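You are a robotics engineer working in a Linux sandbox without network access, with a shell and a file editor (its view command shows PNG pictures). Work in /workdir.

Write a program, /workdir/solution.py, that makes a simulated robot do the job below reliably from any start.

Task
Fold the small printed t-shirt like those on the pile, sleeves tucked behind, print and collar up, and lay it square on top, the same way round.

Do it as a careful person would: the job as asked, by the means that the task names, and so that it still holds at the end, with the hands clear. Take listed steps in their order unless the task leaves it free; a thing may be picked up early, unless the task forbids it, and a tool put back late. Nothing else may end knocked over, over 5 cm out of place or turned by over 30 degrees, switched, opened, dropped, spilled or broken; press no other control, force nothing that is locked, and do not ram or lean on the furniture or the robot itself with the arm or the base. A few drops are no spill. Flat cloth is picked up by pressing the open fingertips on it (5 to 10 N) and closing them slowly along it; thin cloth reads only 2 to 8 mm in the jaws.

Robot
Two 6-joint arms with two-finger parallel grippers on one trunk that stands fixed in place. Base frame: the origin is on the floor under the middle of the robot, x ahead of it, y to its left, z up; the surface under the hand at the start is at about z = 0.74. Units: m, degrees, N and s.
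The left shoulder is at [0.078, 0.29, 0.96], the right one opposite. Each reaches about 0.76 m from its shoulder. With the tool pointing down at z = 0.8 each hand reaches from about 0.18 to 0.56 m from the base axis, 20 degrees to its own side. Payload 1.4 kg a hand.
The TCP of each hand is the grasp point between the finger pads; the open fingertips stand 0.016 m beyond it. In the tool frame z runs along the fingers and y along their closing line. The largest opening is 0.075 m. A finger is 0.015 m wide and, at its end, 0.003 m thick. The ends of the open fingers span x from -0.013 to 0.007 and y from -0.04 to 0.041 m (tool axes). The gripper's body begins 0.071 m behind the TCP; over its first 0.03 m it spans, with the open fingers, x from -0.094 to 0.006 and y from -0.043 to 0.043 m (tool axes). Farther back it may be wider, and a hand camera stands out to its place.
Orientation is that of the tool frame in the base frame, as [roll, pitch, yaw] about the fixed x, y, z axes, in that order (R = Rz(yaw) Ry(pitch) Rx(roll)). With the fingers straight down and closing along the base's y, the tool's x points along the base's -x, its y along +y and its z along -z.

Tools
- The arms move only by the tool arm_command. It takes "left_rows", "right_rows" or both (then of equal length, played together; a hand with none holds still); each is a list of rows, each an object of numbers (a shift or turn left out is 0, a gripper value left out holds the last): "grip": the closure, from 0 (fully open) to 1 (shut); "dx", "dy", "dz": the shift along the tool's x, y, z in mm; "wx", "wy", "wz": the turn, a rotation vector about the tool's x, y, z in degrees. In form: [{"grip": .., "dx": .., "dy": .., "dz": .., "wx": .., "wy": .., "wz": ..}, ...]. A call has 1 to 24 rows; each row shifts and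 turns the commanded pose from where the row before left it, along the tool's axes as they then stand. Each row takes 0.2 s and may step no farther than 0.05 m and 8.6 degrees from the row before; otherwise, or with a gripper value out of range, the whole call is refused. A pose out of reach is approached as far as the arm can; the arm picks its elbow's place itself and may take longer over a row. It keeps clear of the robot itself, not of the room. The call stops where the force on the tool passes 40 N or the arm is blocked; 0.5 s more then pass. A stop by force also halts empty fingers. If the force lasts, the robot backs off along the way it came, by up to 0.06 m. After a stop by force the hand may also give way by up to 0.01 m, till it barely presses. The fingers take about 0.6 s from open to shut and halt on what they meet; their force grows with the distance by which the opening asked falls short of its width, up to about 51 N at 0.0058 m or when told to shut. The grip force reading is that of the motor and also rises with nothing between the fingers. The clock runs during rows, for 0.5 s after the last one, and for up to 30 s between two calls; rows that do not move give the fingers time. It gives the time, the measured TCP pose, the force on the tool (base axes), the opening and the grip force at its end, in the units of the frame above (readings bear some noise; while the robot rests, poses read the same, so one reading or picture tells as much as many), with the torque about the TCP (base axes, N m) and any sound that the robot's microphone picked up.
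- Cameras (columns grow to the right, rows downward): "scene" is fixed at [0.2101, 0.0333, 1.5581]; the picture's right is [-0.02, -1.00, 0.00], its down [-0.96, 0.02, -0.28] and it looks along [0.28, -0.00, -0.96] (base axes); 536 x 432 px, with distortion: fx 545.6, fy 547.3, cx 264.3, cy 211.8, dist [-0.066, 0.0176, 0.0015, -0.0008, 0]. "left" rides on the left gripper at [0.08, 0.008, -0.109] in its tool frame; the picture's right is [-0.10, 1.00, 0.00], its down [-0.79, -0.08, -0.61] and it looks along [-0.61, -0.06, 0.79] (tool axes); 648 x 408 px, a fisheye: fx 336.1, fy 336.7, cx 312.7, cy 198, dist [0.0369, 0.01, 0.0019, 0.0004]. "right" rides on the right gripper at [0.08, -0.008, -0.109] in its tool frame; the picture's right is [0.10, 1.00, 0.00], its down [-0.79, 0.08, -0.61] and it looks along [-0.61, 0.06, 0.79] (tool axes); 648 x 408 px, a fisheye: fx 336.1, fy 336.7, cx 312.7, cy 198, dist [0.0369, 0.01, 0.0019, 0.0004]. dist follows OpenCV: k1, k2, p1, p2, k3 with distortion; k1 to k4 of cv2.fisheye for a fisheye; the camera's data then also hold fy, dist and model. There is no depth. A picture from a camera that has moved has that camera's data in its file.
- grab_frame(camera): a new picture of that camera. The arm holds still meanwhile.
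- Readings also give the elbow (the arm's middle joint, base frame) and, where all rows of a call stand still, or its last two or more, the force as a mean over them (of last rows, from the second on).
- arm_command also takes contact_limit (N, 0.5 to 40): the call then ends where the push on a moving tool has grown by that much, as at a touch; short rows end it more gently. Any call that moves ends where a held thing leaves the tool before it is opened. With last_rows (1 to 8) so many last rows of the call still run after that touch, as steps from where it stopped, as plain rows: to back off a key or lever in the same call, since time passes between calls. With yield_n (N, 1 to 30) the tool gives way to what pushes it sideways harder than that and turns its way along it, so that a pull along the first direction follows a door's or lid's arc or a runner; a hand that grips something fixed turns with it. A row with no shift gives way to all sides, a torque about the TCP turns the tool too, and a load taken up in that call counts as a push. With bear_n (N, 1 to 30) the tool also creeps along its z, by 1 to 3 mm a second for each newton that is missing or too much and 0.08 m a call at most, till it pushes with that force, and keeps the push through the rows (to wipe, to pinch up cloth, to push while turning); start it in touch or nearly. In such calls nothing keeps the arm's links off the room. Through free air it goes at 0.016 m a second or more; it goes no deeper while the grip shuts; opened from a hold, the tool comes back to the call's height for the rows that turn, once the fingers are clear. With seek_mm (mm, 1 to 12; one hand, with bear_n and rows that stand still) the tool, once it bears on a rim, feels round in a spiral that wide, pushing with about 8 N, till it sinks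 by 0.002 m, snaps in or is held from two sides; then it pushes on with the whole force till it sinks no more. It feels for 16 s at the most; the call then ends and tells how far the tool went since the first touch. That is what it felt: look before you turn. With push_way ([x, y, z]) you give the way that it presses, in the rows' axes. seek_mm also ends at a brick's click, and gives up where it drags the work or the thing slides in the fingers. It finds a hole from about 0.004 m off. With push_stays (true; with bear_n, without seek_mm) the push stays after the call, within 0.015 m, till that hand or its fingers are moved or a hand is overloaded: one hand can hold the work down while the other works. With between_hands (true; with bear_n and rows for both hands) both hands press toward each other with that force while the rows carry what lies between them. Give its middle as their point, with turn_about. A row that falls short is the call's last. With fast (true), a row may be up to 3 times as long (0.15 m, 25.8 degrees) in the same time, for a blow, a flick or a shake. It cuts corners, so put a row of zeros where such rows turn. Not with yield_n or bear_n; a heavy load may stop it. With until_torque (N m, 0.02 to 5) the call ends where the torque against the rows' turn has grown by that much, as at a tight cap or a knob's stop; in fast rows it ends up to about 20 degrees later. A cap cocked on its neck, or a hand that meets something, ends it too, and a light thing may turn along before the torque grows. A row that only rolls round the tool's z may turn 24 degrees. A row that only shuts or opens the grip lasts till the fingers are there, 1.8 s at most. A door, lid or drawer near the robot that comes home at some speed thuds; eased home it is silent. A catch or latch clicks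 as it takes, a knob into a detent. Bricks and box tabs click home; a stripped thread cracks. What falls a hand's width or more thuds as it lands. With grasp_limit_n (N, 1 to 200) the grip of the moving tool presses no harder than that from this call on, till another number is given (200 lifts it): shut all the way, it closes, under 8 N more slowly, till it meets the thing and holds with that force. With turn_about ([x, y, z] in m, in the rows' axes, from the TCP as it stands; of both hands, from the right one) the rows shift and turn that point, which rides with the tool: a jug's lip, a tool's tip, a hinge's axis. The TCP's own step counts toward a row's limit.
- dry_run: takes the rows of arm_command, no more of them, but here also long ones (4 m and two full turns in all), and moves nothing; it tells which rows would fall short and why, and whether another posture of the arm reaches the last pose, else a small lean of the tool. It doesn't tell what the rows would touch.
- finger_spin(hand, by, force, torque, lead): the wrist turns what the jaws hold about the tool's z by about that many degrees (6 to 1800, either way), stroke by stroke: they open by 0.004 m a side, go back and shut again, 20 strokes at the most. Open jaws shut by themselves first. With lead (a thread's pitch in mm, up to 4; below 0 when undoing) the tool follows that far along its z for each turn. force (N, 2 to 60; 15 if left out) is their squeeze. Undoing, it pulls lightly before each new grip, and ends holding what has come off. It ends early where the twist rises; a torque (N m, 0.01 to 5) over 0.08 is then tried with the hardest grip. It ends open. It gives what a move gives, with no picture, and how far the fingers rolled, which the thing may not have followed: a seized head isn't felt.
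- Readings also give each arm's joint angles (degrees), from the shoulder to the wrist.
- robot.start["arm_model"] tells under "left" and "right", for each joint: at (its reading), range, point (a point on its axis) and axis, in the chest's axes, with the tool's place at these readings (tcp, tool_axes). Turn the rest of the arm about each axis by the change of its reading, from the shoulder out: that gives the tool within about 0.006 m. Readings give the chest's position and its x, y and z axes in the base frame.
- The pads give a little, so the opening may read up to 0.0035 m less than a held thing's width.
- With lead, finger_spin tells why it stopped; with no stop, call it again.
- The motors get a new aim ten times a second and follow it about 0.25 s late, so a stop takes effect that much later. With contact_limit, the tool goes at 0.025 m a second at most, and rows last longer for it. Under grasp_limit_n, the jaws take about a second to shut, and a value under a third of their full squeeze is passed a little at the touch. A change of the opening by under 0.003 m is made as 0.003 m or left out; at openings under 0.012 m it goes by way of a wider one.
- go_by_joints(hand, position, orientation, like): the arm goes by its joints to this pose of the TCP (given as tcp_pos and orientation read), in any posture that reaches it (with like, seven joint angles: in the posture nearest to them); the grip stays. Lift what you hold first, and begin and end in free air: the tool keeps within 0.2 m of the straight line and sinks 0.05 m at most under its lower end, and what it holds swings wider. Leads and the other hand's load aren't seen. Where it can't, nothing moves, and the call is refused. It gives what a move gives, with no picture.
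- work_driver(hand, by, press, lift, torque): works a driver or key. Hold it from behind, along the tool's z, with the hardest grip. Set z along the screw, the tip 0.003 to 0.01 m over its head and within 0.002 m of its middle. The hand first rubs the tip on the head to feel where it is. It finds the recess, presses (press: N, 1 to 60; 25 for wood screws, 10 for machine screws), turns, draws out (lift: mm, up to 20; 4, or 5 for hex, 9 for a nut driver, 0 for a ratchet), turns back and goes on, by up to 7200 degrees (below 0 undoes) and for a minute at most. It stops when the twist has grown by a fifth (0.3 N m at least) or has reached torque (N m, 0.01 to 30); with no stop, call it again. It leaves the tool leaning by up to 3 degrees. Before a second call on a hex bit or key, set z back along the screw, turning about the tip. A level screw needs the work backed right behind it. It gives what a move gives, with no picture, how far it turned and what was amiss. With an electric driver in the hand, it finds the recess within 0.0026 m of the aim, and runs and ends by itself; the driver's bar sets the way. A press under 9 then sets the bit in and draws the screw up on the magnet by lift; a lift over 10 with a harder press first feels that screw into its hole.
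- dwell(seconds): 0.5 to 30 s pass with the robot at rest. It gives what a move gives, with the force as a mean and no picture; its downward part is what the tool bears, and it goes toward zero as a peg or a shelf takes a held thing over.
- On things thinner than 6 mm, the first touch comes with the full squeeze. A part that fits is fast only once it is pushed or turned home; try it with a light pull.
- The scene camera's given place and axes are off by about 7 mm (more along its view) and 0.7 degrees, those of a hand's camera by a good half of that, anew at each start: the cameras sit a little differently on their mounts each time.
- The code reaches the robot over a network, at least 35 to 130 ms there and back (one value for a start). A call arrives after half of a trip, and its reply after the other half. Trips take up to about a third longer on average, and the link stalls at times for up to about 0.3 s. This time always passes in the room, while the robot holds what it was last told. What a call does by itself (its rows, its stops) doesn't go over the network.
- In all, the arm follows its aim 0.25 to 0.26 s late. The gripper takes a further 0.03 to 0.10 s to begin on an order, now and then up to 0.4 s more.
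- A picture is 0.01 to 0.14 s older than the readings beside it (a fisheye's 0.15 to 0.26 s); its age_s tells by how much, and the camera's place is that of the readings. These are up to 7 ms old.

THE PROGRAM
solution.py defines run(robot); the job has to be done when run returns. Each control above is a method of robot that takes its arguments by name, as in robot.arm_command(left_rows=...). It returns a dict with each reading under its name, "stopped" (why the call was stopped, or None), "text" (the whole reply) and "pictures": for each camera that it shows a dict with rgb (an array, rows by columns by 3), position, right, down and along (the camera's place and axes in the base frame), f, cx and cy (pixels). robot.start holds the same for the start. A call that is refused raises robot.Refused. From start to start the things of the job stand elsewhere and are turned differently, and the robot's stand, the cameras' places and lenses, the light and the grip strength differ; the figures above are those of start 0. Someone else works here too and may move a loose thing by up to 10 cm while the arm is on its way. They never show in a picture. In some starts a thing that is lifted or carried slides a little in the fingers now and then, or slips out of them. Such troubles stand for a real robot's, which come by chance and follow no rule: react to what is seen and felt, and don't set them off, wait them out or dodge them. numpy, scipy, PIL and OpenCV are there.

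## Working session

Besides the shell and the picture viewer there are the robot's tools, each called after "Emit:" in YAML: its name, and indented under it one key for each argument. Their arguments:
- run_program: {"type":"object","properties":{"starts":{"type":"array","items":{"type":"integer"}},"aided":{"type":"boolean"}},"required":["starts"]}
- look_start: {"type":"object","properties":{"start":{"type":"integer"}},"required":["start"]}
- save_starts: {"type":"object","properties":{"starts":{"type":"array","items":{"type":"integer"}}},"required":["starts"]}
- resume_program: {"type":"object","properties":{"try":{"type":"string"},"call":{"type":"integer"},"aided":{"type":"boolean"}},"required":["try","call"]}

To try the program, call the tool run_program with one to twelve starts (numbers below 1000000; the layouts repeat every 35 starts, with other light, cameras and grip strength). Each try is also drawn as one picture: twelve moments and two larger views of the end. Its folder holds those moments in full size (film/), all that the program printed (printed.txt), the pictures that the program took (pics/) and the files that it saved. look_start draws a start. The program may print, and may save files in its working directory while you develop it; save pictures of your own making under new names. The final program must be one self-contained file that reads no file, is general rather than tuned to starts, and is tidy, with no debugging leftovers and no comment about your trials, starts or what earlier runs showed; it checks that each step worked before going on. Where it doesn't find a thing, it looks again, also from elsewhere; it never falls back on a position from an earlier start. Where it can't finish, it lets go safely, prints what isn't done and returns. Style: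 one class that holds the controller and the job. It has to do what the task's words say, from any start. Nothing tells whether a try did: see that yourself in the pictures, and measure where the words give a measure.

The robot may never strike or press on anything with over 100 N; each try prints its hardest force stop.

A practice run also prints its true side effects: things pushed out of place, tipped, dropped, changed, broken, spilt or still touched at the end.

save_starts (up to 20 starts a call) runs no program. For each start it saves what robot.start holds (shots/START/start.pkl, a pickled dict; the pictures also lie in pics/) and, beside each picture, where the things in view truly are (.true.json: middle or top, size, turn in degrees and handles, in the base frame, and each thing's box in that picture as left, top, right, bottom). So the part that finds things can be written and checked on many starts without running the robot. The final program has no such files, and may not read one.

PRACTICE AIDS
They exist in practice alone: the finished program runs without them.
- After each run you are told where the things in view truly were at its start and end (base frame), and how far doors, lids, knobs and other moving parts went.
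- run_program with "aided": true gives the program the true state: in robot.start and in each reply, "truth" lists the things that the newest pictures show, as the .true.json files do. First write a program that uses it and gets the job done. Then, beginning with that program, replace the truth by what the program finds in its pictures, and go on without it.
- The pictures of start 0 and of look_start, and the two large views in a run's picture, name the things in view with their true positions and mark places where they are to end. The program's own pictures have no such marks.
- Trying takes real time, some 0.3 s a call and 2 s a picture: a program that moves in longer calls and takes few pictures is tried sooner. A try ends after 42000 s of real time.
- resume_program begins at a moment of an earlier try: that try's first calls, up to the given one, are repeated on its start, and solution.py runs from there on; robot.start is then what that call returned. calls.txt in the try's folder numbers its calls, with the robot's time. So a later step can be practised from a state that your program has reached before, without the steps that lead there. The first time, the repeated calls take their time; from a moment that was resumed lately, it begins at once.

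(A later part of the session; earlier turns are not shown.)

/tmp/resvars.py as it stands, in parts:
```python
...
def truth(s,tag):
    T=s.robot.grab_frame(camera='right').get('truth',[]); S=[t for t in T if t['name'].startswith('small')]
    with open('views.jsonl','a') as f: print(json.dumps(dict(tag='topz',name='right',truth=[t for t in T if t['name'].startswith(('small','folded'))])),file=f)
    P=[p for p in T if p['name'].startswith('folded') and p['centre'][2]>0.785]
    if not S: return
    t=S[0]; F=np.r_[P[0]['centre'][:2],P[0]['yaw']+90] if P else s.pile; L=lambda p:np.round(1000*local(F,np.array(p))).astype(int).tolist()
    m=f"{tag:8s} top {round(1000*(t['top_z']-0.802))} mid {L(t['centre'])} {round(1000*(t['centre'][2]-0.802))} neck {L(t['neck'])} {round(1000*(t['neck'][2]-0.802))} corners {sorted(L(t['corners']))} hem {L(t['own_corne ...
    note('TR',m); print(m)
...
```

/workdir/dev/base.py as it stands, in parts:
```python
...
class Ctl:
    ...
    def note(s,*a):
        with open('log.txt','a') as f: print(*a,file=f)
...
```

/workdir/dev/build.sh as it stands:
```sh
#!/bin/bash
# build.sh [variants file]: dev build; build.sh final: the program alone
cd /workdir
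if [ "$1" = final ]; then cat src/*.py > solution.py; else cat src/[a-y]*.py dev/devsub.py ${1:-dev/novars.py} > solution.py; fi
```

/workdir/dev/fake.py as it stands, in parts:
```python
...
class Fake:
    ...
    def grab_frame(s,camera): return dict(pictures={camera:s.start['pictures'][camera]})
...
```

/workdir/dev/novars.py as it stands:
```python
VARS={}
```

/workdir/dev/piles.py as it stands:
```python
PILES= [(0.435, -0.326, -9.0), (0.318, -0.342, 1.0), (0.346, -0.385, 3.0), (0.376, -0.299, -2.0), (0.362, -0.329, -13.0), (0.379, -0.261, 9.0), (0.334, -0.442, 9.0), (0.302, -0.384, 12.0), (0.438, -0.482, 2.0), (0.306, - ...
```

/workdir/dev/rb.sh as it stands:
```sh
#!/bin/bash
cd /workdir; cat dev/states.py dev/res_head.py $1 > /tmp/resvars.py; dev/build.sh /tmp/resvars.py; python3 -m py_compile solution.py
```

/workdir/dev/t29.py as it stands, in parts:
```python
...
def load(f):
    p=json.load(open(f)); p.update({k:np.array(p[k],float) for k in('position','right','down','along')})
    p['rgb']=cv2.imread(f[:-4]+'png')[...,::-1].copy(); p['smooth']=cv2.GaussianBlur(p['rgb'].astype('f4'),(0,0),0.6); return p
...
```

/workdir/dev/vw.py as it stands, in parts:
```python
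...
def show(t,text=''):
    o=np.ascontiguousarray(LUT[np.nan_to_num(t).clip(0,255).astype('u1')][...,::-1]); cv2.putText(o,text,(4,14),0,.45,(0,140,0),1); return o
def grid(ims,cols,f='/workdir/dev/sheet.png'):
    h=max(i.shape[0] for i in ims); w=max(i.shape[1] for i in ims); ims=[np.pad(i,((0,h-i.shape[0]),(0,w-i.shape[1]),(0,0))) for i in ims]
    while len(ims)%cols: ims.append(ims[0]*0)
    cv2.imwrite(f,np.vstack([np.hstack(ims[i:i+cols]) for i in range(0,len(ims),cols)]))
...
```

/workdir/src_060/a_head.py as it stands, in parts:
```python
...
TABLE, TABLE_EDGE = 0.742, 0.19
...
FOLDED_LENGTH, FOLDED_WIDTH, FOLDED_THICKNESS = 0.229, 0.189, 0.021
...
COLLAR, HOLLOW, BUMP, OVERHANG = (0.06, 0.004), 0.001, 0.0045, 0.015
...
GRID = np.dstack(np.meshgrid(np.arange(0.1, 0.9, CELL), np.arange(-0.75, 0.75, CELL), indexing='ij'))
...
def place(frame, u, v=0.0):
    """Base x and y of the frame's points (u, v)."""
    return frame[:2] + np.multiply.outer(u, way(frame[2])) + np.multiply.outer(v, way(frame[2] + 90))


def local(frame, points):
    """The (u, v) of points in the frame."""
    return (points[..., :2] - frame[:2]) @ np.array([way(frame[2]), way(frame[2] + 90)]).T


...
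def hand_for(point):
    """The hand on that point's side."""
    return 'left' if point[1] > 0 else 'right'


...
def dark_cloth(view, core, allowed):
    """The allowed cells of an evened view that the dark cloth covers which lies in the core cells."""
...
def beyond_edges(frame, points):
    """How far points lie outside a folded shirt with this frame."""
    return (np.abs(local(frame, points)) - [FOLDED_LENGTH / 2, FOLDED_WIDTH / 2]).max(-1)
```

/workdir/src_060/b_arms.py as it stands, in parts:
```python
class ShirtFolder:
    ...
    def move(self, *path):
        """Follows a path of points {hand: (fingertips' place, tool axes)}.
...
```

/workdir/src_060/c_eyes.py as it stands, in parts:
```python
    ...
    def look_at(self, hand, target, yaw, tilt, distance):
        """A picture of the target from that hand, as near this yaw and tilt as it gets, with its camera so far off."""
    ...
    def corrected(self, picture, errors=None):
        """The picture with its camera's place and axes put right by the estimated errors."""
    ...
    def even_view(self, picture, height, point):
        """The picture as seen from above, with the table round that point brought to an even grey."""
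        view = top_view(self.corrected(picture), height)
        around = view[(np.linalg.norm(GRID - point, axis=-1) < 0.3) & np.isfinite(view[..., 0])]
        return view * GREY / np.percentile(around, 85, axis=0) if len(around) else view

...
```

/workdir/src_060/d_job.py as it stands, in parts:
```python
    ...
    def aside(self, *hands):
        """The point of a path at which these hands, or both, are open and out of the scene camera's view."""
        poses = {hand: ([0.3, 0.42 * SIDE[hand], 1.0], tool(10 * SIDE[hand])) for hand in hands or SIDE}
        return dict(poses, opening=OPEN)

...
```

View /workdir/runs/061_start673/film.png

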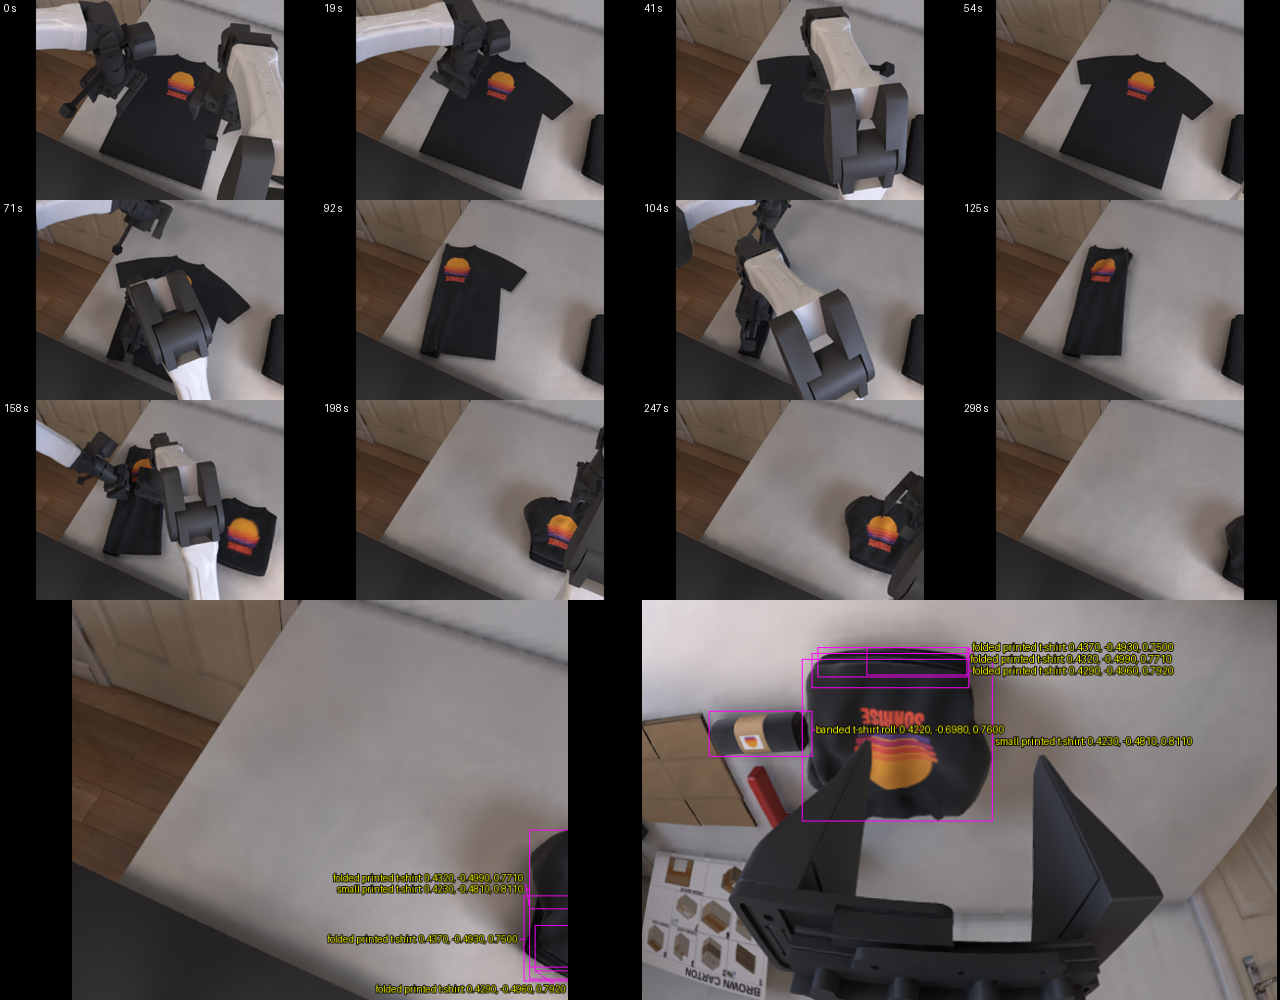

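View /workdir/runs/060_start660/film.png

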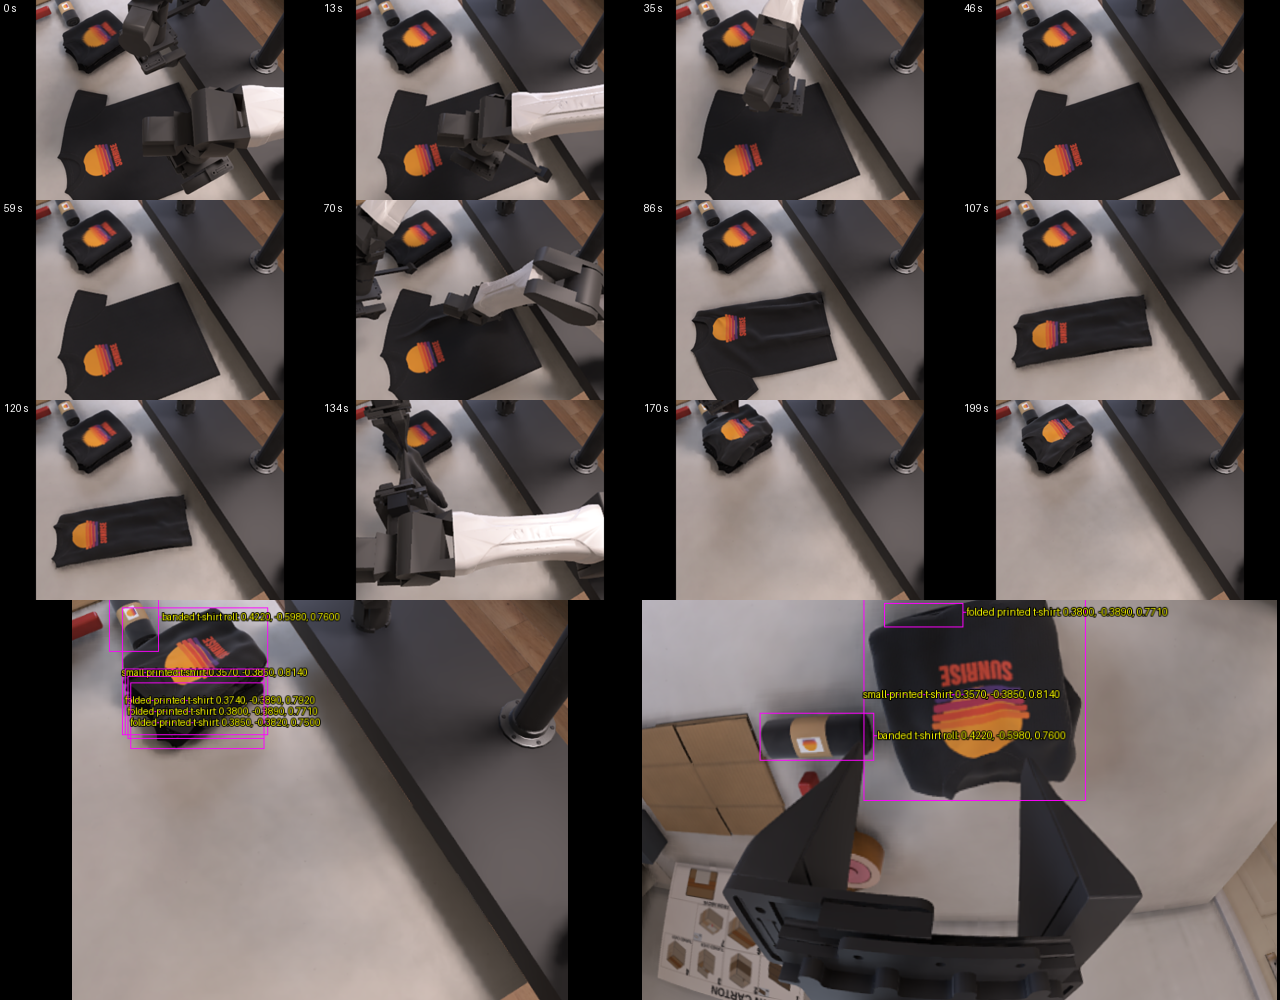

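```bash
cd /workdir; cat dev/vw.py; echo ----; cat dev/t36.py; echo ----; cat dev/fin2.py; ls /tmp/looks | tr '\n' ' '; ls shots | tr '\n' ' '
```

```text
# recorded views of a try, with the program's classes
import sys,glob,json,pickle,numpy as np,cv2,re,os
sys.path.insert(0,'/workdir/dev')
exec(''.join(open(f).read() for f in sorted(glob.glob('/workdir/src/[a-y]*.py'))))
exec(open('/workdir/dev/piles.py').read())
def tv(picture,frame,height,us,vs):
    flat=place(frame,*np.meshgrid(us,vs,indexing='ij')); return sample(picture,project(picture,np.dstack([flat,np.full(flat.shape[:2],height)])))
np.set_printoptions(precision=3,suppress=True,linewidth=220)
LUT=(255*(np.arange(256)/255)**0.5).astype('u1')
def tries(run,st='all'):
    for d in sorted(glob.glob(f'/workdir/runs/{int(run):03d}_*'),key=lambda d:int(d.split('start')[1].split('_')[0])):
        n=int(d.split('start')[1].split('_')[0])
        if st=='all' or str(n) in st.split(','): yield n,d
def views(d):
    V=[json.loads(l) for l in open(d+'/views.jsonl')]; fs=sorted(glob.glob(d+'/pics/*.png')); fs=[f for f in fs if not os.path.basename(f).startswith('000')]
    for v,f in zip(V,fs): assert f.endswith(v['name']+'.png'),(f,v['name']); v['file']=f
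    return V[:len(fs)]
def pix(v,raw=False):
    p={k:(np.array(x) if isinstance(x,list) and k not in('truth',) else x) for k,x in (v['raw'] if raw else v).items()}
    p['rgb']=cv2.imread(v['file'])[...,::-1].copy(); p['smooth']=cv2.GaussianBlur(p['rgb'].astype('f4'),(0,0),0.9); return p
def show(t,text=''):
    o=np.ascontiguousarray(LUT[np.nan_to_num(t).clip(0,255).astype('u1')][...,::-1]); cv2.putText(o,text,(4,14),0,.45,(0,140,0),1); return o
def grid(ims,cols,f='/workdir/dev/sheet.png'):
    h=max(i.shape[0] for i in ims); w=max(i.shape[1] for i in ims); ims=[np.pad(i,((0,h-i.shape[0]),(0,w-i.shape[1]),(0,0))) for i in ims]
    while len(ims)%cols: ims.append(ims[0]*0)
    cv2.imwrite(f,np.vstack([np.hstack(ims[i:i+cols]) for i in range(0,len(ims),cols)]))
class Stub:
    def __init__(s,n): s.start=pickle.load(open(f'/workdir/shots/{n%35}/start.pkl','rb'))
----
# the last three hand views of a final-build try, each as a top view at three heights
src=open('/workdir/dev/fin2.py').read()
exec(src[:src.index('ims=[]')])
run,n=map(int,sys.argv[1:3]); row=[r for r in np.loadtxt('/workdir/dev/ends.txt') if r[0]==run and r[1]==n][0]
d=f'/workdir/runs/{run:03d}_start{n}'; F0,F=row[2:5]+[0,0,90],row[5:8]+[0,0,90]
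P=[load(f) for f in sorted(f for f in glob.glob(d+'/pics/*_right.json') if '/000_' not in f)]; T=[]
for p in P[-3:]:
    ref=min([q for q in P[7:13] if nearest_print(top_view(q,0.802),F0)],key=lambda q:np.linalg.norm(q['position']-p['position'])+0.2*np.linalg.norm(q['right']-p['right']))
    s=ShirtFolder(Stub(n)); s.doubt[SCENE,SCENE]=np.diag([0.008]*3+[0.06]*3)**2; m=nearest_print(top_view(ref,0.802),F0)
    a,b=np.r_[m[0][:2],0.802]-ref['position'],np.r_[F0[:2],0.802]-ref['position']; s.errors[3:6]=np.cross(a/np.linalg.norm(a),b/np.linalg.norm(b))
    s.expect(F0,0.7915,[0.001,0.001,0.4,0.001]); s.align(ref,FOLDED_HALF,thick=True); T.append(s.corrected(p))
ims=[]
for z in (0.81,0.795):
    for p in T:
        o=show(tv(p,F,z,np.arange(0.14,-0.14,-0.0006),np.arange(0.145,-0.145,-0.0006)),f'{n} z{z}')
        for w,c in((0,(0,200,0)),(15,(0,0,255))): cv2.rectangle(o,(int((145-94.5-w)/.6),int((140-114.5-w)/.6)),(int((145+94.5+w)/.6),int((140+114.5+w)/.6)),c,1)
        ims.append(o)
grid(ims,3)
----
# fin.py run: measures the packets of a final-build run from its last three hand pictures
exec(open('/workdir/dev/vw.py').read())
def load(f):
    p=json.load(open(f)); p.update({k:np.array(p[k],float) for k in('position','right','down','along')})
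    p['rgb']=cv2.imread(f[:-4]+'png')[...,::-1].copy(); p['smooth']=cv2.GaussianBlur(p['rgb'].astype('f4'),(0,0),0.9); p['name']='scene'; return p
ims=[]
for row in np.loadtxt('/workdir/dev/ends.txt'):
    if str(int(row[0])) not in sys.argv[1].split(','): continue
    n=int(row[1]); d=f'/workdir/runs/{int(row[0]):03d}_start{n}'; F0,F=row[2:5]+[0,0,90],row[5:8]+[0,0,90]
    fs=sorted(f for f in glob.glob(d+'/pics/*_right.json') if '/000_' not in f); P=[load(f) for f in fs]
    us,vs=np.arange(0.165,-0.165,-0.001),np.arange(0.155,-0.155,-0.001); T=[]; ok=[]
    for p in P[-3:]:
        ref=min([q for q in P[7:13] if nearest_print(top_view(q,0.802),F0)],key=lambda q:np.linalg.norm(q['position']-p['position'])+0.2*np.linalg.norm(q['right']-p['right']))
        s=ShirtFolder(Stub(n)); s.doubt[SCENE,SCENE]=np.diag([0.008]*3+[0.06]*3)**2
        m=nearest_print(top_view(ref,0.802),F0)
        a,b=np.r_[m[0][:2],0.802]-ref['position'],np.r_[F0[:2],0.802]-ref['position']
        s.errors[3:6]=np.cross(a/np.linalg.norm(a),b/np.linalg.norm(b))
        s.expect(F0,0.7915,[0.001,0.001,0.4,0.001]); ok.append(s.align(ref,FOLDED_HALF,thick=True))
        T.append((s.corrected(p)))
    V=[tv(p,F,0.815,us,vs) for p in T]
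    Q=[v*GREY/np.nanpercentile(v[np.isfinite(v[...,0])],90,axis=0) for v in V]
    light=np.fmax.reduce(Q).max(-1); core=np.zeros(light.shape,bool); core[100:230,100:210]=1
    lev=np.percentile(light[core&np.isfinite(light)],15); m=ndimage.binary_fill_holes(ndimage.binary_opening(light<0.8*lev+0.19*GREY,iterations=2)|core|(np.nan_to_num(Q[2].max(-1)-Q[2].min(-1))>60)); m&=ndimage.binary_dilation(ndimage.binary_opening(m,np.ones((61,61))),np.ones((31,31)))
    lab,_=ndimage.label(m); m=lab==lab[165,155]; i,j=np.nonzero(m); u,v=1000*us[i],1000*vs[j]
    wid=[np.ptp(v[np.abs(u-k)<3]) for k in(-85,-40,0,40,70)]
    print(n,ok,'u %d..%d v %d..%d'%(u.min(),u.max(),v.min(),v.max()),'size %d x %d'%(np.ptp(u),np.ptp(v)),'widths',np.round(wid),'true middle',(1000*local(F,row[8:11])).round(),'neck',(1000*local(F,row[11:14])).round(),'pile moved %d'%(1000*np.linalg.norm(F[:2]-F0[:2])))
    t=V[2].copy()
    for o in V[1],V[0]: t=np.where(np.isnan(t),o,t)
    o=show(t,str(n)); cv2.rectangle(o,(155-94,165-114),(155+94,165+114),(0,200,0),1); o[m&~ndimage.binary_erosion(m)]=(255,120,0)
    x,y=(1000*local(F,row[11:14])).astype(int); cv2.circle(o,(int(155-y),int(165-x)),3,(0,0,255),-1); ims.append(o)
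grid(ims,4)
600.pkl 601.pkl 602.pkl 603.pkl 604.pkl 605.pkl 606.pkl 607.pkl 608.pkl 609.pkl 610.pkl 611.pkl 612.pkl 613.pkl 614.pkl 615.pkl 616.pkl 617.pkl 618.pkl 619.pkl 620.pkl 621.pkl 622.pkl 623.pkl 624.pkl 625.pkl 626.pkl 627.pkl 628.pkl 629.pkl 630.pkl 632.pkl 633.pkl 634.pkl 635.pkl 636.pkl 637.pkl 638.pkl 639.pkl 640.pkl 641.pkl 642.pkl 643.pkl 644.pkl 645.pkl 646.pkl 647.pkl 648.pkl 649.pkl 650.pkl 651.pkl 652.pkl 653.pkl 654.pkl 655.pkl 656.pkl 657.pkl 658.pkl 0 1 10 11 12 13 14 15 16 17 18 19 2 20 21 22 23 24 25 26 27 28 29 3 30 31 32 33 34 4 400 401 402 403 404 405 406 407 408 409 410 411 412 413 414 415 416 417 418 419 420 421 422 423 424 425 426 427 428 429 430 431 432 433 434 435 436 437 438 439 5 531 534 570 574 579 580 585 592 6 600 601 602 603 604 605 606 607 608 609 610 611 612 613 614 615 616 617 618 619 620 621 622 623 624 625 626 627 628 629 630 631 632 633 634 635 636 637 638 639 640 641 642 643 644 645 646 647 648 649 650 651 652 653 654 655 656 657 658 7 700 701 702 703 704 705 706 707 708 709 710 711 712 713 8 9 
```

```bash
cd /workdir; cat > dev/t37.py <<'E'
import numpy as np,json,glob
exec(''.join(open(f).read() for f in sorted(glob.glob('/workdir/src/[a-y]*.py'))))
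np.set_printoptions(precision=3,suppress=True,linewidth=220)
for r in np.loadtxt('/workdir/dev/ends.txt'):
    if r[0]<60: continue
    n=int(r[1]); d=f'/workdir/runs/{int(r[0]):03d}_start{n}'; F=r[5:8]+[0,0,90]
    fs=sorted(glob.glob(d+'/pics/*_right.json'))[-3:]
    o=[]
    for f in fs:
        p=json.load(open(f)); o.append(np.r_[local(F,np.array(p['position'])),p['position'][2]])
    print(n,*o)
E
python3 dev/t37.py
```

```text
659 [-0.055  0.024  1.097] [-0.097 -0.008  1.093] [-0.01  -0.03   1.103]
660 [-0.045  0.047  1.095] [-0.104  0.044  1.081] [-0.037 -0.029  1.095]
661 [-0.044  0.031  1.096] [-0.109  0.012  1.081] [-0.04  -0.033  1.097]
662 [-0.032  0.025  1.097] [-0.087  0.018  1.089] [-0.032 -0.027  1.093]
663 [-0.063  0.053  1.091] [-0.102  0.028  1.086] [-0.023 -0.033  1.1  ]
664 [-0.032  0.034  1.102] [-0.092  0.026  1.091] [-0.034 -0.027  1.099]
665 [-0.065  0.019  1.097] [-0.129 -0.013  1.079] [-0.048 -0.051  1.099]
666 [-0.049  0.042  1.101] [-0.104  0.018  1.092] [-0.026 -0.028  1.106]
667 [-0.044  0.03   1.096] [-0.093  0.022  1.087] [-0.032 -0.026  1.095]
668 [-0.038  0.025  1.102] [-0.105  0.006  1.086] [-0.047 -0.037  1.098]
669 [-0.046  0.022  1.1  ] [-0.105 -0.009  1.086] [-0.031 -0.043  1.096]
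670 [-0.023  0.028  1.104] [-0.103  0.02   1.089] [-0.066 -0.035  1.099]
671 [-0.051  0.052  1.093] [-0.097  0.037  1.084] [-0.028 -0.036  1.096]
672 [-0.032  0.041  1.096] [-0.083  0.04   1.09 ] [-0.036 -0.018  1.096]
673 [-0.082  0.075  1.086] [-0.129  0.043  1.071] [-0.02  -0.013  1.104]
674 [-0.029  0.031  1.099] [-0.09   0.016  1.091] [-0.037 -0.024  1.104]
675 [-0.074  0.046  1.09 ] [-0.106  0.019  1.079] [-0.012 -0.039  1.091]
676 [-0.059  0.047  1.095] [-0.101  0.027  1.087] [-0.015 -0.026  1.099]
677 [-0.038  0.041  1.098] [-0.094  0.036  1.086] [-0.028 -0.031  1.097]
678 [-0.039  0.041  1.098] [-0.1    0.033  1.087] [-0.041 -0.017  1.105]
679 [-0.07   0.069  1.085] [-0.121  0.049  1.069] [-0.03  -0.029  1.097]
680 [-0.061  0.041  1.099] [-0.105  0.013  1.093] [-0.014 -0.028  1.107]
681 [-0.061  0.019  1.101] [-0.11  -0.009  1.088] [-0.021 -0.045  1.097]
682 [-0.05   0.036  1.097] [-0.116  0.023  1.081] [-0.052 -0.027  1.1  ]
```

Emit:
save_starts:
  starts: [659,660,661,662,663,664,665,666,667,668,669,670,671,672,673,674,675,676,677,678]

```text
shots/659: start.pkl, pics/000_scene.true.json, pics/000_right.true.json, pics/000_left.true.json
shots/660: start.pkl, pics/000_scene.true.json, pics/000_right.true.json, pics/000_left.true.json
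shots/661: start.pkl, pics/000_scene.true.json, pics/000_right.true.json, pics/000_left.true.json
shots/662: start.pkl, pics/000_scene.true.json, pics/000_right.true.json, pics/000_left.true.json
shots/663: start.pkl, pics/000_scene.true.json, pics/000_right.true.json, pics/000_left.true.json
shots/664: start.pkl, pics/000_scene.true.json, pics/000_right.true.json, pics/000_left.true.json
shots/665: start.pkl, pics/000_scene.true.json, pics/000_right.true.json, pics/000_left.true.json
shots/666: start.pkl, pics/000_scene.true.json, pics/000_right.true.json, pics/000_left.true.json
shots/667: start.pkl, pics/000_scene.true.json, pics/000_right.true.json, pics/000_left.true.json
shots/668: start.pkl, pics/000_scene.true.json, pics/000_right.true.json, pics/000_left.true.json
shots/669: start.pkl, pics/000_scene.true.json, pics/000_right.true.json, pics/000_left.true.json
shots/670: start.pkl, pics/000_scene.true.json, pics/000_right.true.json, pics/000_left.true.json
shots/671: start.pkl, pics/000_scene.true.json, pics/000_right.true.json, pics/000_left.true.json
shots/672: start.pkl, pics/000_scene.true.json, pics/000_right.true.json, pics/000_left.true.json
shots/673: start.pkl, pics/000_scene.true.json, pics/000_right.true.json, pics/000_left.true.json
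shots/674: start.pkl, pics/000_scene.true.json, pics/000_right.true.json, pics/000_left.true.json
shots/675: start.pkl, pics/000_scene.true.json, pics/000_right.true.json, pics/000_left.true.json
shots/676: start.pkl, pics/000_scene.true.json, pics/000_right.true.json, pics/000_left.true.json
shots/677: start.pkl, pics/000_scene.true.json, pics/000_right.true.json, pics/000_left.true.json
shots/678: start.pkl, pics/000_scene.true.json, pics/000_right.true.json, pics/000_left.true.json
```

Emit:
save_starts:
  starts: [679,680,681,682]

```text
shots/679: start.pkl, pics/000_scene.true.json, pics/000_right.true.json, pics/000_left.true.json
shots/680: start.pkl, pics/000_scene.true.json, pics/000_right.true.json, pics/000_left.true.json
shots/681: start.pkl, pics/000_scene.true.json, pics/000_right.true.json, pics/000_left.true.json
shots/682: start.pkl, pics/000_scene.true.json, pics/000_right.true.json, pics/000_left.true.json
```

```bash
cd /workdir; python3 - <<'E'
import json,glob,numpy as np
exec(''.join(open(f).read() for f in sorted(glob.glob('/workdir/src/[a-y]*.py'))))
np.set_printoptions(precision=3,suppress=True,linewidth=220)
first=True
for n in range(35):
    T={}
    for f in glob.glob(f'shots/{n}/pics/*.true.json'):
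        j=json.load(open(f)); j=j if isinstance(j,list) else j.get('things',j)
        for t in j: T[(t['name'],tuple(t.get('centre',[0,0,0])))]=t
    if first: print([ (k,{a:b for a,b in t.items() if a in('size','yaw')}) for k,t in T.items()]); first=False
    P=[t for t in T.values() if t['name'].startswith('folded') and t['centre'][2]>0.785]
    if not P: print(n,'no pile'); continue
    F=np.r_[P[0]['centre'][:2],P[0]['yaw']+90]
    o=[]
    for t in T.values():
        if 'centre' not in t or 'size' not in t or t['name'].startswith('small') : continue
        G=np.r_[t['centre'][:2],t.get('yaw',0)]; s=t['size']
        c=place(G,*np.array([(a*s[0]/2,b*s[1]/2) for a in np.linspace(-1,1,9) for b in np.linspace(-1,1,9)]).T)
        if t['name'].startswith('folded'): o.append(('p',np.round(1000*beyond_edges(F,c).max())))
        elif beyond_edges(F,c).min()<0.05: o.append((t['name'][:10],np.round(1000*beyond_edges(F,c).min())))
    print(n,F,[(a,int(b)) for a,b in o])
E
python3 dev/replay.py 60:660 61:673; tail -3 runs/060_start660/calls.txt; cat dev/r6.py
```

```text
[(('small printed t-shirt', (0.454, 0.096, 0.742)), {}), (('folded printed t-shirt', (0.435, -0.326, 0.792)), {'size': [0.189, 0.229, 0.021], 'yaw': -99.0}), (('folded printed t-shirt', (0.438, -0.339, 0.771)), {'size': [0.189, 0.229, 0.021], 'yaw': -98.0}), (('folded printed t-shirt', (0.444, -0.335, 0.75)), {'size': [0.189, 0.229, 0.021], 'yaw': -101.0})]
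0 [ 0.435 -0.326 -9.   ] [('p', 0), ('p', 14), ('p', 14)]
1 [ 0.318 -0.342  1.   ] [('p', 0), ('p', 8), ('p', 12)]
2 [ 0.346 -0.385  3.   ] [('p', 0), ('p', 8), ('p', 15)]
3 [ 0.376 -0.299 -2.   ] [('p', 0), ('p', 10), ('p', 12)]
4 [  0.362  -0.329 -13.   ] [('p', 0), ('p', 15), ('p', 11)]
5 [ 0.379 -0.261  9.   ] [('p', 0), ('p', 8), ('p', 15)]
6 [ 0.334 -0.442  9.   ] [('p', 0), ('p', 7), ('p', 15)]
7 [ 0.302 -0.384 12.   ] [('p', 0), ('p', 8), ('p', 14)]
8 [ 0.438 -0.482  2.   ] [('p', 0), ('p', 8), ('p', 13)]
9 [ 0.306 -0.301  3.   ] [('p', 0), ('p', 10), ('p', 14)]
10 [ 0.35  -0.481 -4.   ] [('p', 0), ('p', 11), ('p', 13)]
11 [ 0.34 -0.43 -2.  ] [('p', 0), ('p', 10), ('p', 12)]
12 [ 0.345 -0.372 13.   ] [('p', 0), ('p', 8), ('p', 15)]
13 [ 0.378 -0.337 10.   ] [('p', 0), ('p', 9), ('p', 14)]
14 [ 0.423 -0.48   4.   ] [('p', 0), ('p', 8), ('p', 14)]
15 [ 0.308 -0.38  -5.   ] [('p', 0), ('p', 13), ('p', 13)]
16 [ 0.351 -0.365 -9.   ] [('p', 0), ('p', 15), ('p', 13)]
17 [ 0.415 -0.333  5.   ] [('p', 0), ('p', 7), ('p', 14)]
18 [ 0.288 -0.271  3.   ] [('p', 0), ('p', 7), ('p', 13)]
19 [  0.371  -0.412 -17.   ] [('p', 0), ('p', 13), ('p', 10)]
20 [ 0.437 -0.429 -4.   ] [('p', 0), ('p', 11), ('p', 11)]
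21 [ 0.297 -0.36   2.   ] [('p', 0), ('p', 8), ('p', 13)]
22 [ 0.472 -0.33  -4.   ] [('p', 0), ('p', 11), ('p', 12)]
23 [ 0.327 -0.398 -8.   ] [('p', 0), ('p', 13), ('p', 12)]
24 [ 0.301 -0.376 -5.   ] [('p', 0), ('p', 13), ('p', 13)]
25 [ 0.362 -0.406 -2.   ] [('p', 0), ('p', 10), ('p', 12)]
26 [ 0.294 -0.379 -2.   ] [('p', 0), ('p', 10), ('p', 12)]
27 [ 0.366 -0.329  2.   ] [('p', 0), ('p', 7), ('p', 13)]
28 [ 0.292 -0.339  5.   ] [('p', 0), ('p', 7), ('p', 15)]
29 [  0.307  -0.353 -13.   ] [('p', 0), ('p', 15), ('p', 11)]
30 [ 0.374 -0.389 11.   ] [('p', 0), ('p', 7), ('p', 14)]
31 [ 0.398 -0.325 -1.   ] [('p', 0), ('p', 9), ('p', 12)]
32 [ 0.306 -0.345  3.   ] [('p', 0), ('p', 9), ('p', 14)]
33 [ 0.319 -0.464 -4.   ] [('p', 0), ('p', 12), ('p', 13)]
34 [ 0.312 -0.337  6.   ] [('p', 0), ('p', 9), ('p', 13)]
060_start660 resume at 87 next picture 112_right.json [ 0.366 -0.39  11.941] 0.8018873781877478 None [-0.005 -0.033 -0.017 -0.78   2.544 -1.093] [['85', '140.9', 's', 'arm_command'], ['86', '142.2', 's', 'arm_command'], ['87', '147.7', 's', 'arm_command'], ['88', '150.7', 's', 'arm_command'], ['89', '150.7', 's', 'grab_frame'], ['90', '153.6', 's', 'arm_command']]
061_start673 resume at 104 next picture 132_right.json [ 0.426 -0.312  3.657] 0.8039167196067366 [ 0.438 -0.488  3.963] [-0.171 -0.021  0.006 -2.118 -0.503  1.997] [['102', '177.6', 's', 'arm_command'], ['103', '178.5', 's', 'arm_command'], ['104', '183.7', 's', 'arm_command'], ['105', '186.7', 's', 'arm_command'], ['106', '186.7', 's', 'grab_frame'], ['107', '189.5', 's', 'arm_command']]
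109 195.5 s arm_command
110 195.6 s grab_frame
111 198.6 s arm_command
def restore(s):
    S=STATES[NO]; s.errors=np.array(S['errors']); s.pile=np.array(S['pile']); s.top=S['top']
    s.start_from_reading(SIDE)
_lt=Dev.look_at_top; _pt=Dev.press_top
def lt(s):
    m,p=_lt(s); u,v=local(s.pile,p).T; c=local(s.pile,place(m,*COLLAR))[1]; a=v[np.abs(u-0.065)<0.022]
    print('collar %.0f L %.0f R %.0f hollow %.1f bump %.1f'%tuple(1000*np.r_[c,a.max(),-a.min(),neckline(u,v-c)])); truth(s,'look'); return m,p
def pt(s,spots,o,f,stroke=(0,0)):
    spots=list(spots); print('   press',len(spots),np.round(spots[0],3),np.round(stroke,3)); return _pt(s,spots,o,f,stroke)
Dev.look_at_top,Dev.press_top=lt,pt
def JOB(s):
    print(s.attempt(s.make_neat))
```

```bash
cd /workdir; cat > dev/r7.py <<'E'
def edge_view(s,side,u=-0.07):
    limit=side*(FOLDED_WIDTH/2+OVERHANG)
    p=s.look_at(hand_for(s.pile),np.r_[place(s.pile,u,limit),s.top+0.3],s.pile[2],-20,0)
    c=s.corrected(p); view=s.even_view(p,s.top,s.pile[:2])
    cloth=dark_cloth(view,beyond_edges(s.pile,GRID)<-0.01,GRID[...,0]>TABLE_EDGE+0.04)
    uu,vv=local(s.pile,GRID[cloth]).T
    prof=[int(1000*((side*vv)[np.abs(uu-k)<0.005].max(initial=0)-FOLDED_WIDTH/2)) for k in np.arange(-0.1,0.111,0.02)]
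    print('edge',side,'cam',np.round(local(s.pile,c['position']),3),round(c['position'][2],3),prof)
def cloth(s,tag):
    T=s.robot.grab_frame(camera='right').get('truth',[])
    with open('views.jsonl','a') as f: print(json.dumps(dict(tag='topz',name='right',truth=[t for t in T if t['name'].startswith(('small','folded'))])),file=f)
    for t in T:
        if t['name'].startswith('small'): note(tag,json.dumps(t))
def JOB(s):
    truth(s,'start'); cloth(s,'start')
    for side in (1,-1): edge_view(s,side)
    s.move(s.aside())
    s.look_at('left',np.r_[place(s.pile,0.02,0.09),0.79],-80,25,0.25)
    s.move(s.aside())
    s.look_at('right',np.r_[place(s.pile,0.11,0.04),0.80],20,-25,0.2)
    s.move(s.aside())
E
dev/rb.sh dev/r7.py
```

```text
(no output)
```

Emit:
resume_program:
  try: "061_start673"
  call: 138
  aided: true

```text
start 673: the program ran to its end; ended at 275 s after 15 calls; force stops 0; side effects: tee pile was pushed out of place; picture: runs/064_start673/film.png
truly, at the start (base frame, m): small printed t-shirt middle [0.445, -0.07, 0.742], its own corners (two of the hem, then the upper outer ends) [[0.204, 0.082, 0.742], [0.225, -0.25, 0.742], [0.575, -0.314, 0.743], [0.544, 0.189, 0.743]], the middle of its top edge [0.648, -0.057, 0.742], 100% lying open; folded printed t-shirt middle [0.438, -0.482, 0.792], turned -88.0 degrees; folded printed t-shirt middle [0.445, -0.487, 0.771], turned -87.0 degrees; folded printed t-shirt middle [0.448, -0.483, 0.75], turned -90.0 degrees
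truly, at the end (base frame, m): small printed t-shirt middle [0.418, -0.296, 0.811], its own corners (two of the hem, then the upper outer ends) [[0.489, -0.202, 0.746], [0.521, -0.323, 0.812], [0.49, -0.336, 0.813], [0.485, -0.246, 0.813]], the middle of its top edge [0.516, -0.289, 0.821], 29% lying open; folded printed t-shirt middle [0.426, -0.31, 0.792], turned -87.0 degrees; folded printed t-shirt middle [0.432, -0.312, 0.771], turned -86.0 degrees; folded printed t-shirt middle [0.437, -0.312, 0.75], turned -86.0 degrees; banded t-shirt roll middle [0.422, -0.698, 0.76], turned -89.0 degrees
truly, parts that move: brown carton left bottom flap turns from 90 (shut) to 0 (open) degrees: 0 at the start, 0 to 0 on the way, 0 at the end; brown carton left wall turns from 90 (shut) to 0 (open) degrees: 2 at the start, 2 to 2 on the way, 2 at the end; brown carton front bottom flap turns from 90 (shut) to 0 (open) degrees: 0 at the start, 0 to 0 on the way, 0 at the end; brown carton left top flap turns from 90 (shut) to 0 (open) degrees: 0 at the start, 0 to 0 on the way, 0 at the end
start    top 31 mid [-7, 14] 9 neck [91, 16] 19 corners [[-107, 78], [-105, -77], [63, 121], [86, -80]] hem [[69, 105], [94, -18]] pile [1. 2.]
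edge 1 cam [-0.077  0.104] 1.093 [-94, -94, -94, -94, -94, -94, 30, 29, 20, 7, -23]
edge -1 cam [-0.076 -0.117] 1.095 [-94, -94, -94, -94, -7, 3, 10, 14, 10, -3, -22]
```

Emit:
resume_program:
  try: "060_start660"
  call: 111
  aided: true

```text
start 660: the program ran to its end; ended at 219 s after 15 calls; force stops 0; side effects: none; picture: runs/065_start660/film.png
truly, at the start (base frame, m): small printed t-shirt middle [0.438, 0.022, 0.742], its own corners (two of the hem, then the upper outer ends) [[0.231, 0.218, 0.742], [0.186, -0.112, 0.742], [0.518, -0.243, 0.743], [0.586, 0.257, 0.743]], the middle of its top edge [0.639, -0.005, 0.742], 100% lying open; folded printed t-shirt middle [0.374, -0.389, 0.792], turned -79.0 degrees; folded printed t-shirt middle [0.38, -0.389, 0.771], turned -78.0 degrees; folded printed t-shirt middle [0.385, -0.382, 0.75], turned -81.0 degrees
truly, at the end (base frame, m): small printed t-shirt middle [0.357, -0.385, 0.814], its own corners (two of the hem, then the upper outer ends) [[0.421, -0.32, 0.806], [0.471, -0.432, 0.813], [0.375, -0.376, 0.811], [0.435, -0.395, 0.808]], the middle of its top edge [0.464, -0.367, 0.804], 28% lying open; folded printed t-shirt middle [0.374, -0.389, 0.792], turned -79.0 degrees; folded printed t-shirt middle [0.38, -0.389, 0.771], turned -78.0 degrees; folded printed t-shirt middle [0.385, -0.382, 0.75], turned -81.0 degrees; banded t-shirt roll middle [0.422, -0.598, 0.76], turned -89.0 degrees
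truly, parts that move: brown carton left bottom flap turns from 90 (shut) to 0 (open) degrees: 0 at the start, 0 to 0 on the way, 0 at the end; brown carton left wall turns from 90 (shut) to 0 (open) degrees: 2 at the start, 2 to 2 on the way, 2 at the end; brown carton front bottom flap turns from 90 (shut) to 0 (open) degrees: 0 at the start, 0 to 0 on the way, 0 at the end; brown carton left top flap turns from 90 (shut) to 0 (open) degrees: 0 at the start, 0 to 0 on the way, 0 at the end; brown carton front top flap turns from 90 (shut) to 0 (open) degrees: 0 at the start, 0 to 0 on the way, 0 at the end
start    top 34 mid [-16, 7] 12 neck [93, 4] 2 corners [[-113, 79], [-109, -80], [80, -92], [88, 97]] hem [[59, 59], [87, -61]] pile [ 8. -1.]
edge 1 cam [-0.073  0.107] 1.097 [-94, -94, -94, -2, 7, 16, 16, 14, 8, 7, -4]
edge -1 cam [-0.077 -0.115] 1.098 [-8, 0, -1, 0, 0, 2, 4, 1, -74, -94, -94]
```

```bash
cd /workdir; dev/build.sh final; cat > dev/t38.py <<'E'
exec(open('/workdir/dev/vw.py').read())
ims=[]
for d in sys.argv[1:]:
    for f in sorted(glob.glob(f'/workdir/runs/{d}/pics/*.png')):
        if os.path.basename(f).startswith('000'): continue
        ims.append(show(cv2.imread(f)[...,::-1].astype(float),d+os.path.basename(f)))
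print(len(ims)); grid(ims,3)
E
ls runs/064_start673/pics runs/065_start660/pics; python3 dev/t38.py 064_start673; cp dev/sheet.png dev/s1.png; python3 dev/t38.py 065_start660; cat runs/064_start673/log.txt | cut -c1-900
```

```text
runs/064_start673/pics:
174_right.json
174_right.png
175_right.json
175_right.png
177_right.json
177_right.png
180_right.json
180_right.png
183_left.json
183_left.png
186_right.json
186_right.png

runs/065_start660/pics:
142_right.json
142_right.png
143_right.json
143_right.png
145_right.json
145_right.png
148_right.json
148_right.png
151_left.json
151_left.png
155_right.json
155_right.png
6
6
TR start    top 31 mid [-7, 14] 9 neck [91, 16] 19 corners [[-107, 78], [-105, -77], [63, 121], [86, -80]] hem [[69, 105], [94, -18]] pile [1. 2.]
start {"name": "small printed t-shirt", "centre": [0.418, -0.296, 0.811], "corners": [[0.315, -0.238, 0.807], [0.325, -0.392, 0.813], [0.516, -0.385, 0.814], [0.483, -0.186, 0.789]], "top_z": 0.833, "own_corners": [[0.489, -0.202, 0.746], [0.521, -0.323, 0.812], [0.49, -0.336, 0.813], [0.485, -0.246, 0.813]], "lies_open": 0.29, "neck": [0.516, -0.289, 0.821]}
look_at    t=258.0 r=1915 n9 | 0.292 0.420 1.003 e(0 0 0) Fz0 o74.9 | 0.446 -0.184 0.990 e(3 8 2) Fz-2 o74.9
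look_at    t=260.5 r=1920 n9 | 0.292 0.420 1.003 e(0 0 0) Fz0 o74.9 | 0.460 -0.440 0.988 e(3 -3 0) Fz-1 o74.9
JOB        t=262.2 r=1925 n5 | 0.306 0.421 0.999 e(6 1 -1) Fz-1 o74.9 | 0.311 -0.423 0.999 e(11 -3 -1) Fz2 o74.9
look_at    t=266.2 r=1931 n17 | 0.418 -0.144 0.858 e(-8 6 -4) Fz-0 o74.9 | 0.310 -0.421 0.998 e(10 -1 -2) Fz1 o74.9
JOB        t=270.1 r=1939 n16 | 0.294 0.418 0.998 e(-6 -2 -2) Fz-1 o74.9 | 0.310 -0.421 0.998 e(10 -1 -2) Fz1 o74.9
look_at    t=272.7 r=1944 n10 | 0.291 0.418 0.998 e(-9 -2 -2) Fz-1 o74.9 | 0.514 -0.263 0.858 e(-6 2 7) Fz-1 o74.9
JOB        t=275.1 r=1950 n9 | 0.292 0.419 0.998 e(-8 -1 -2) Fz-1 o74.9 | 0.292 -0.416 1.005 e(-8 4 5) Fz2 o74.9
```

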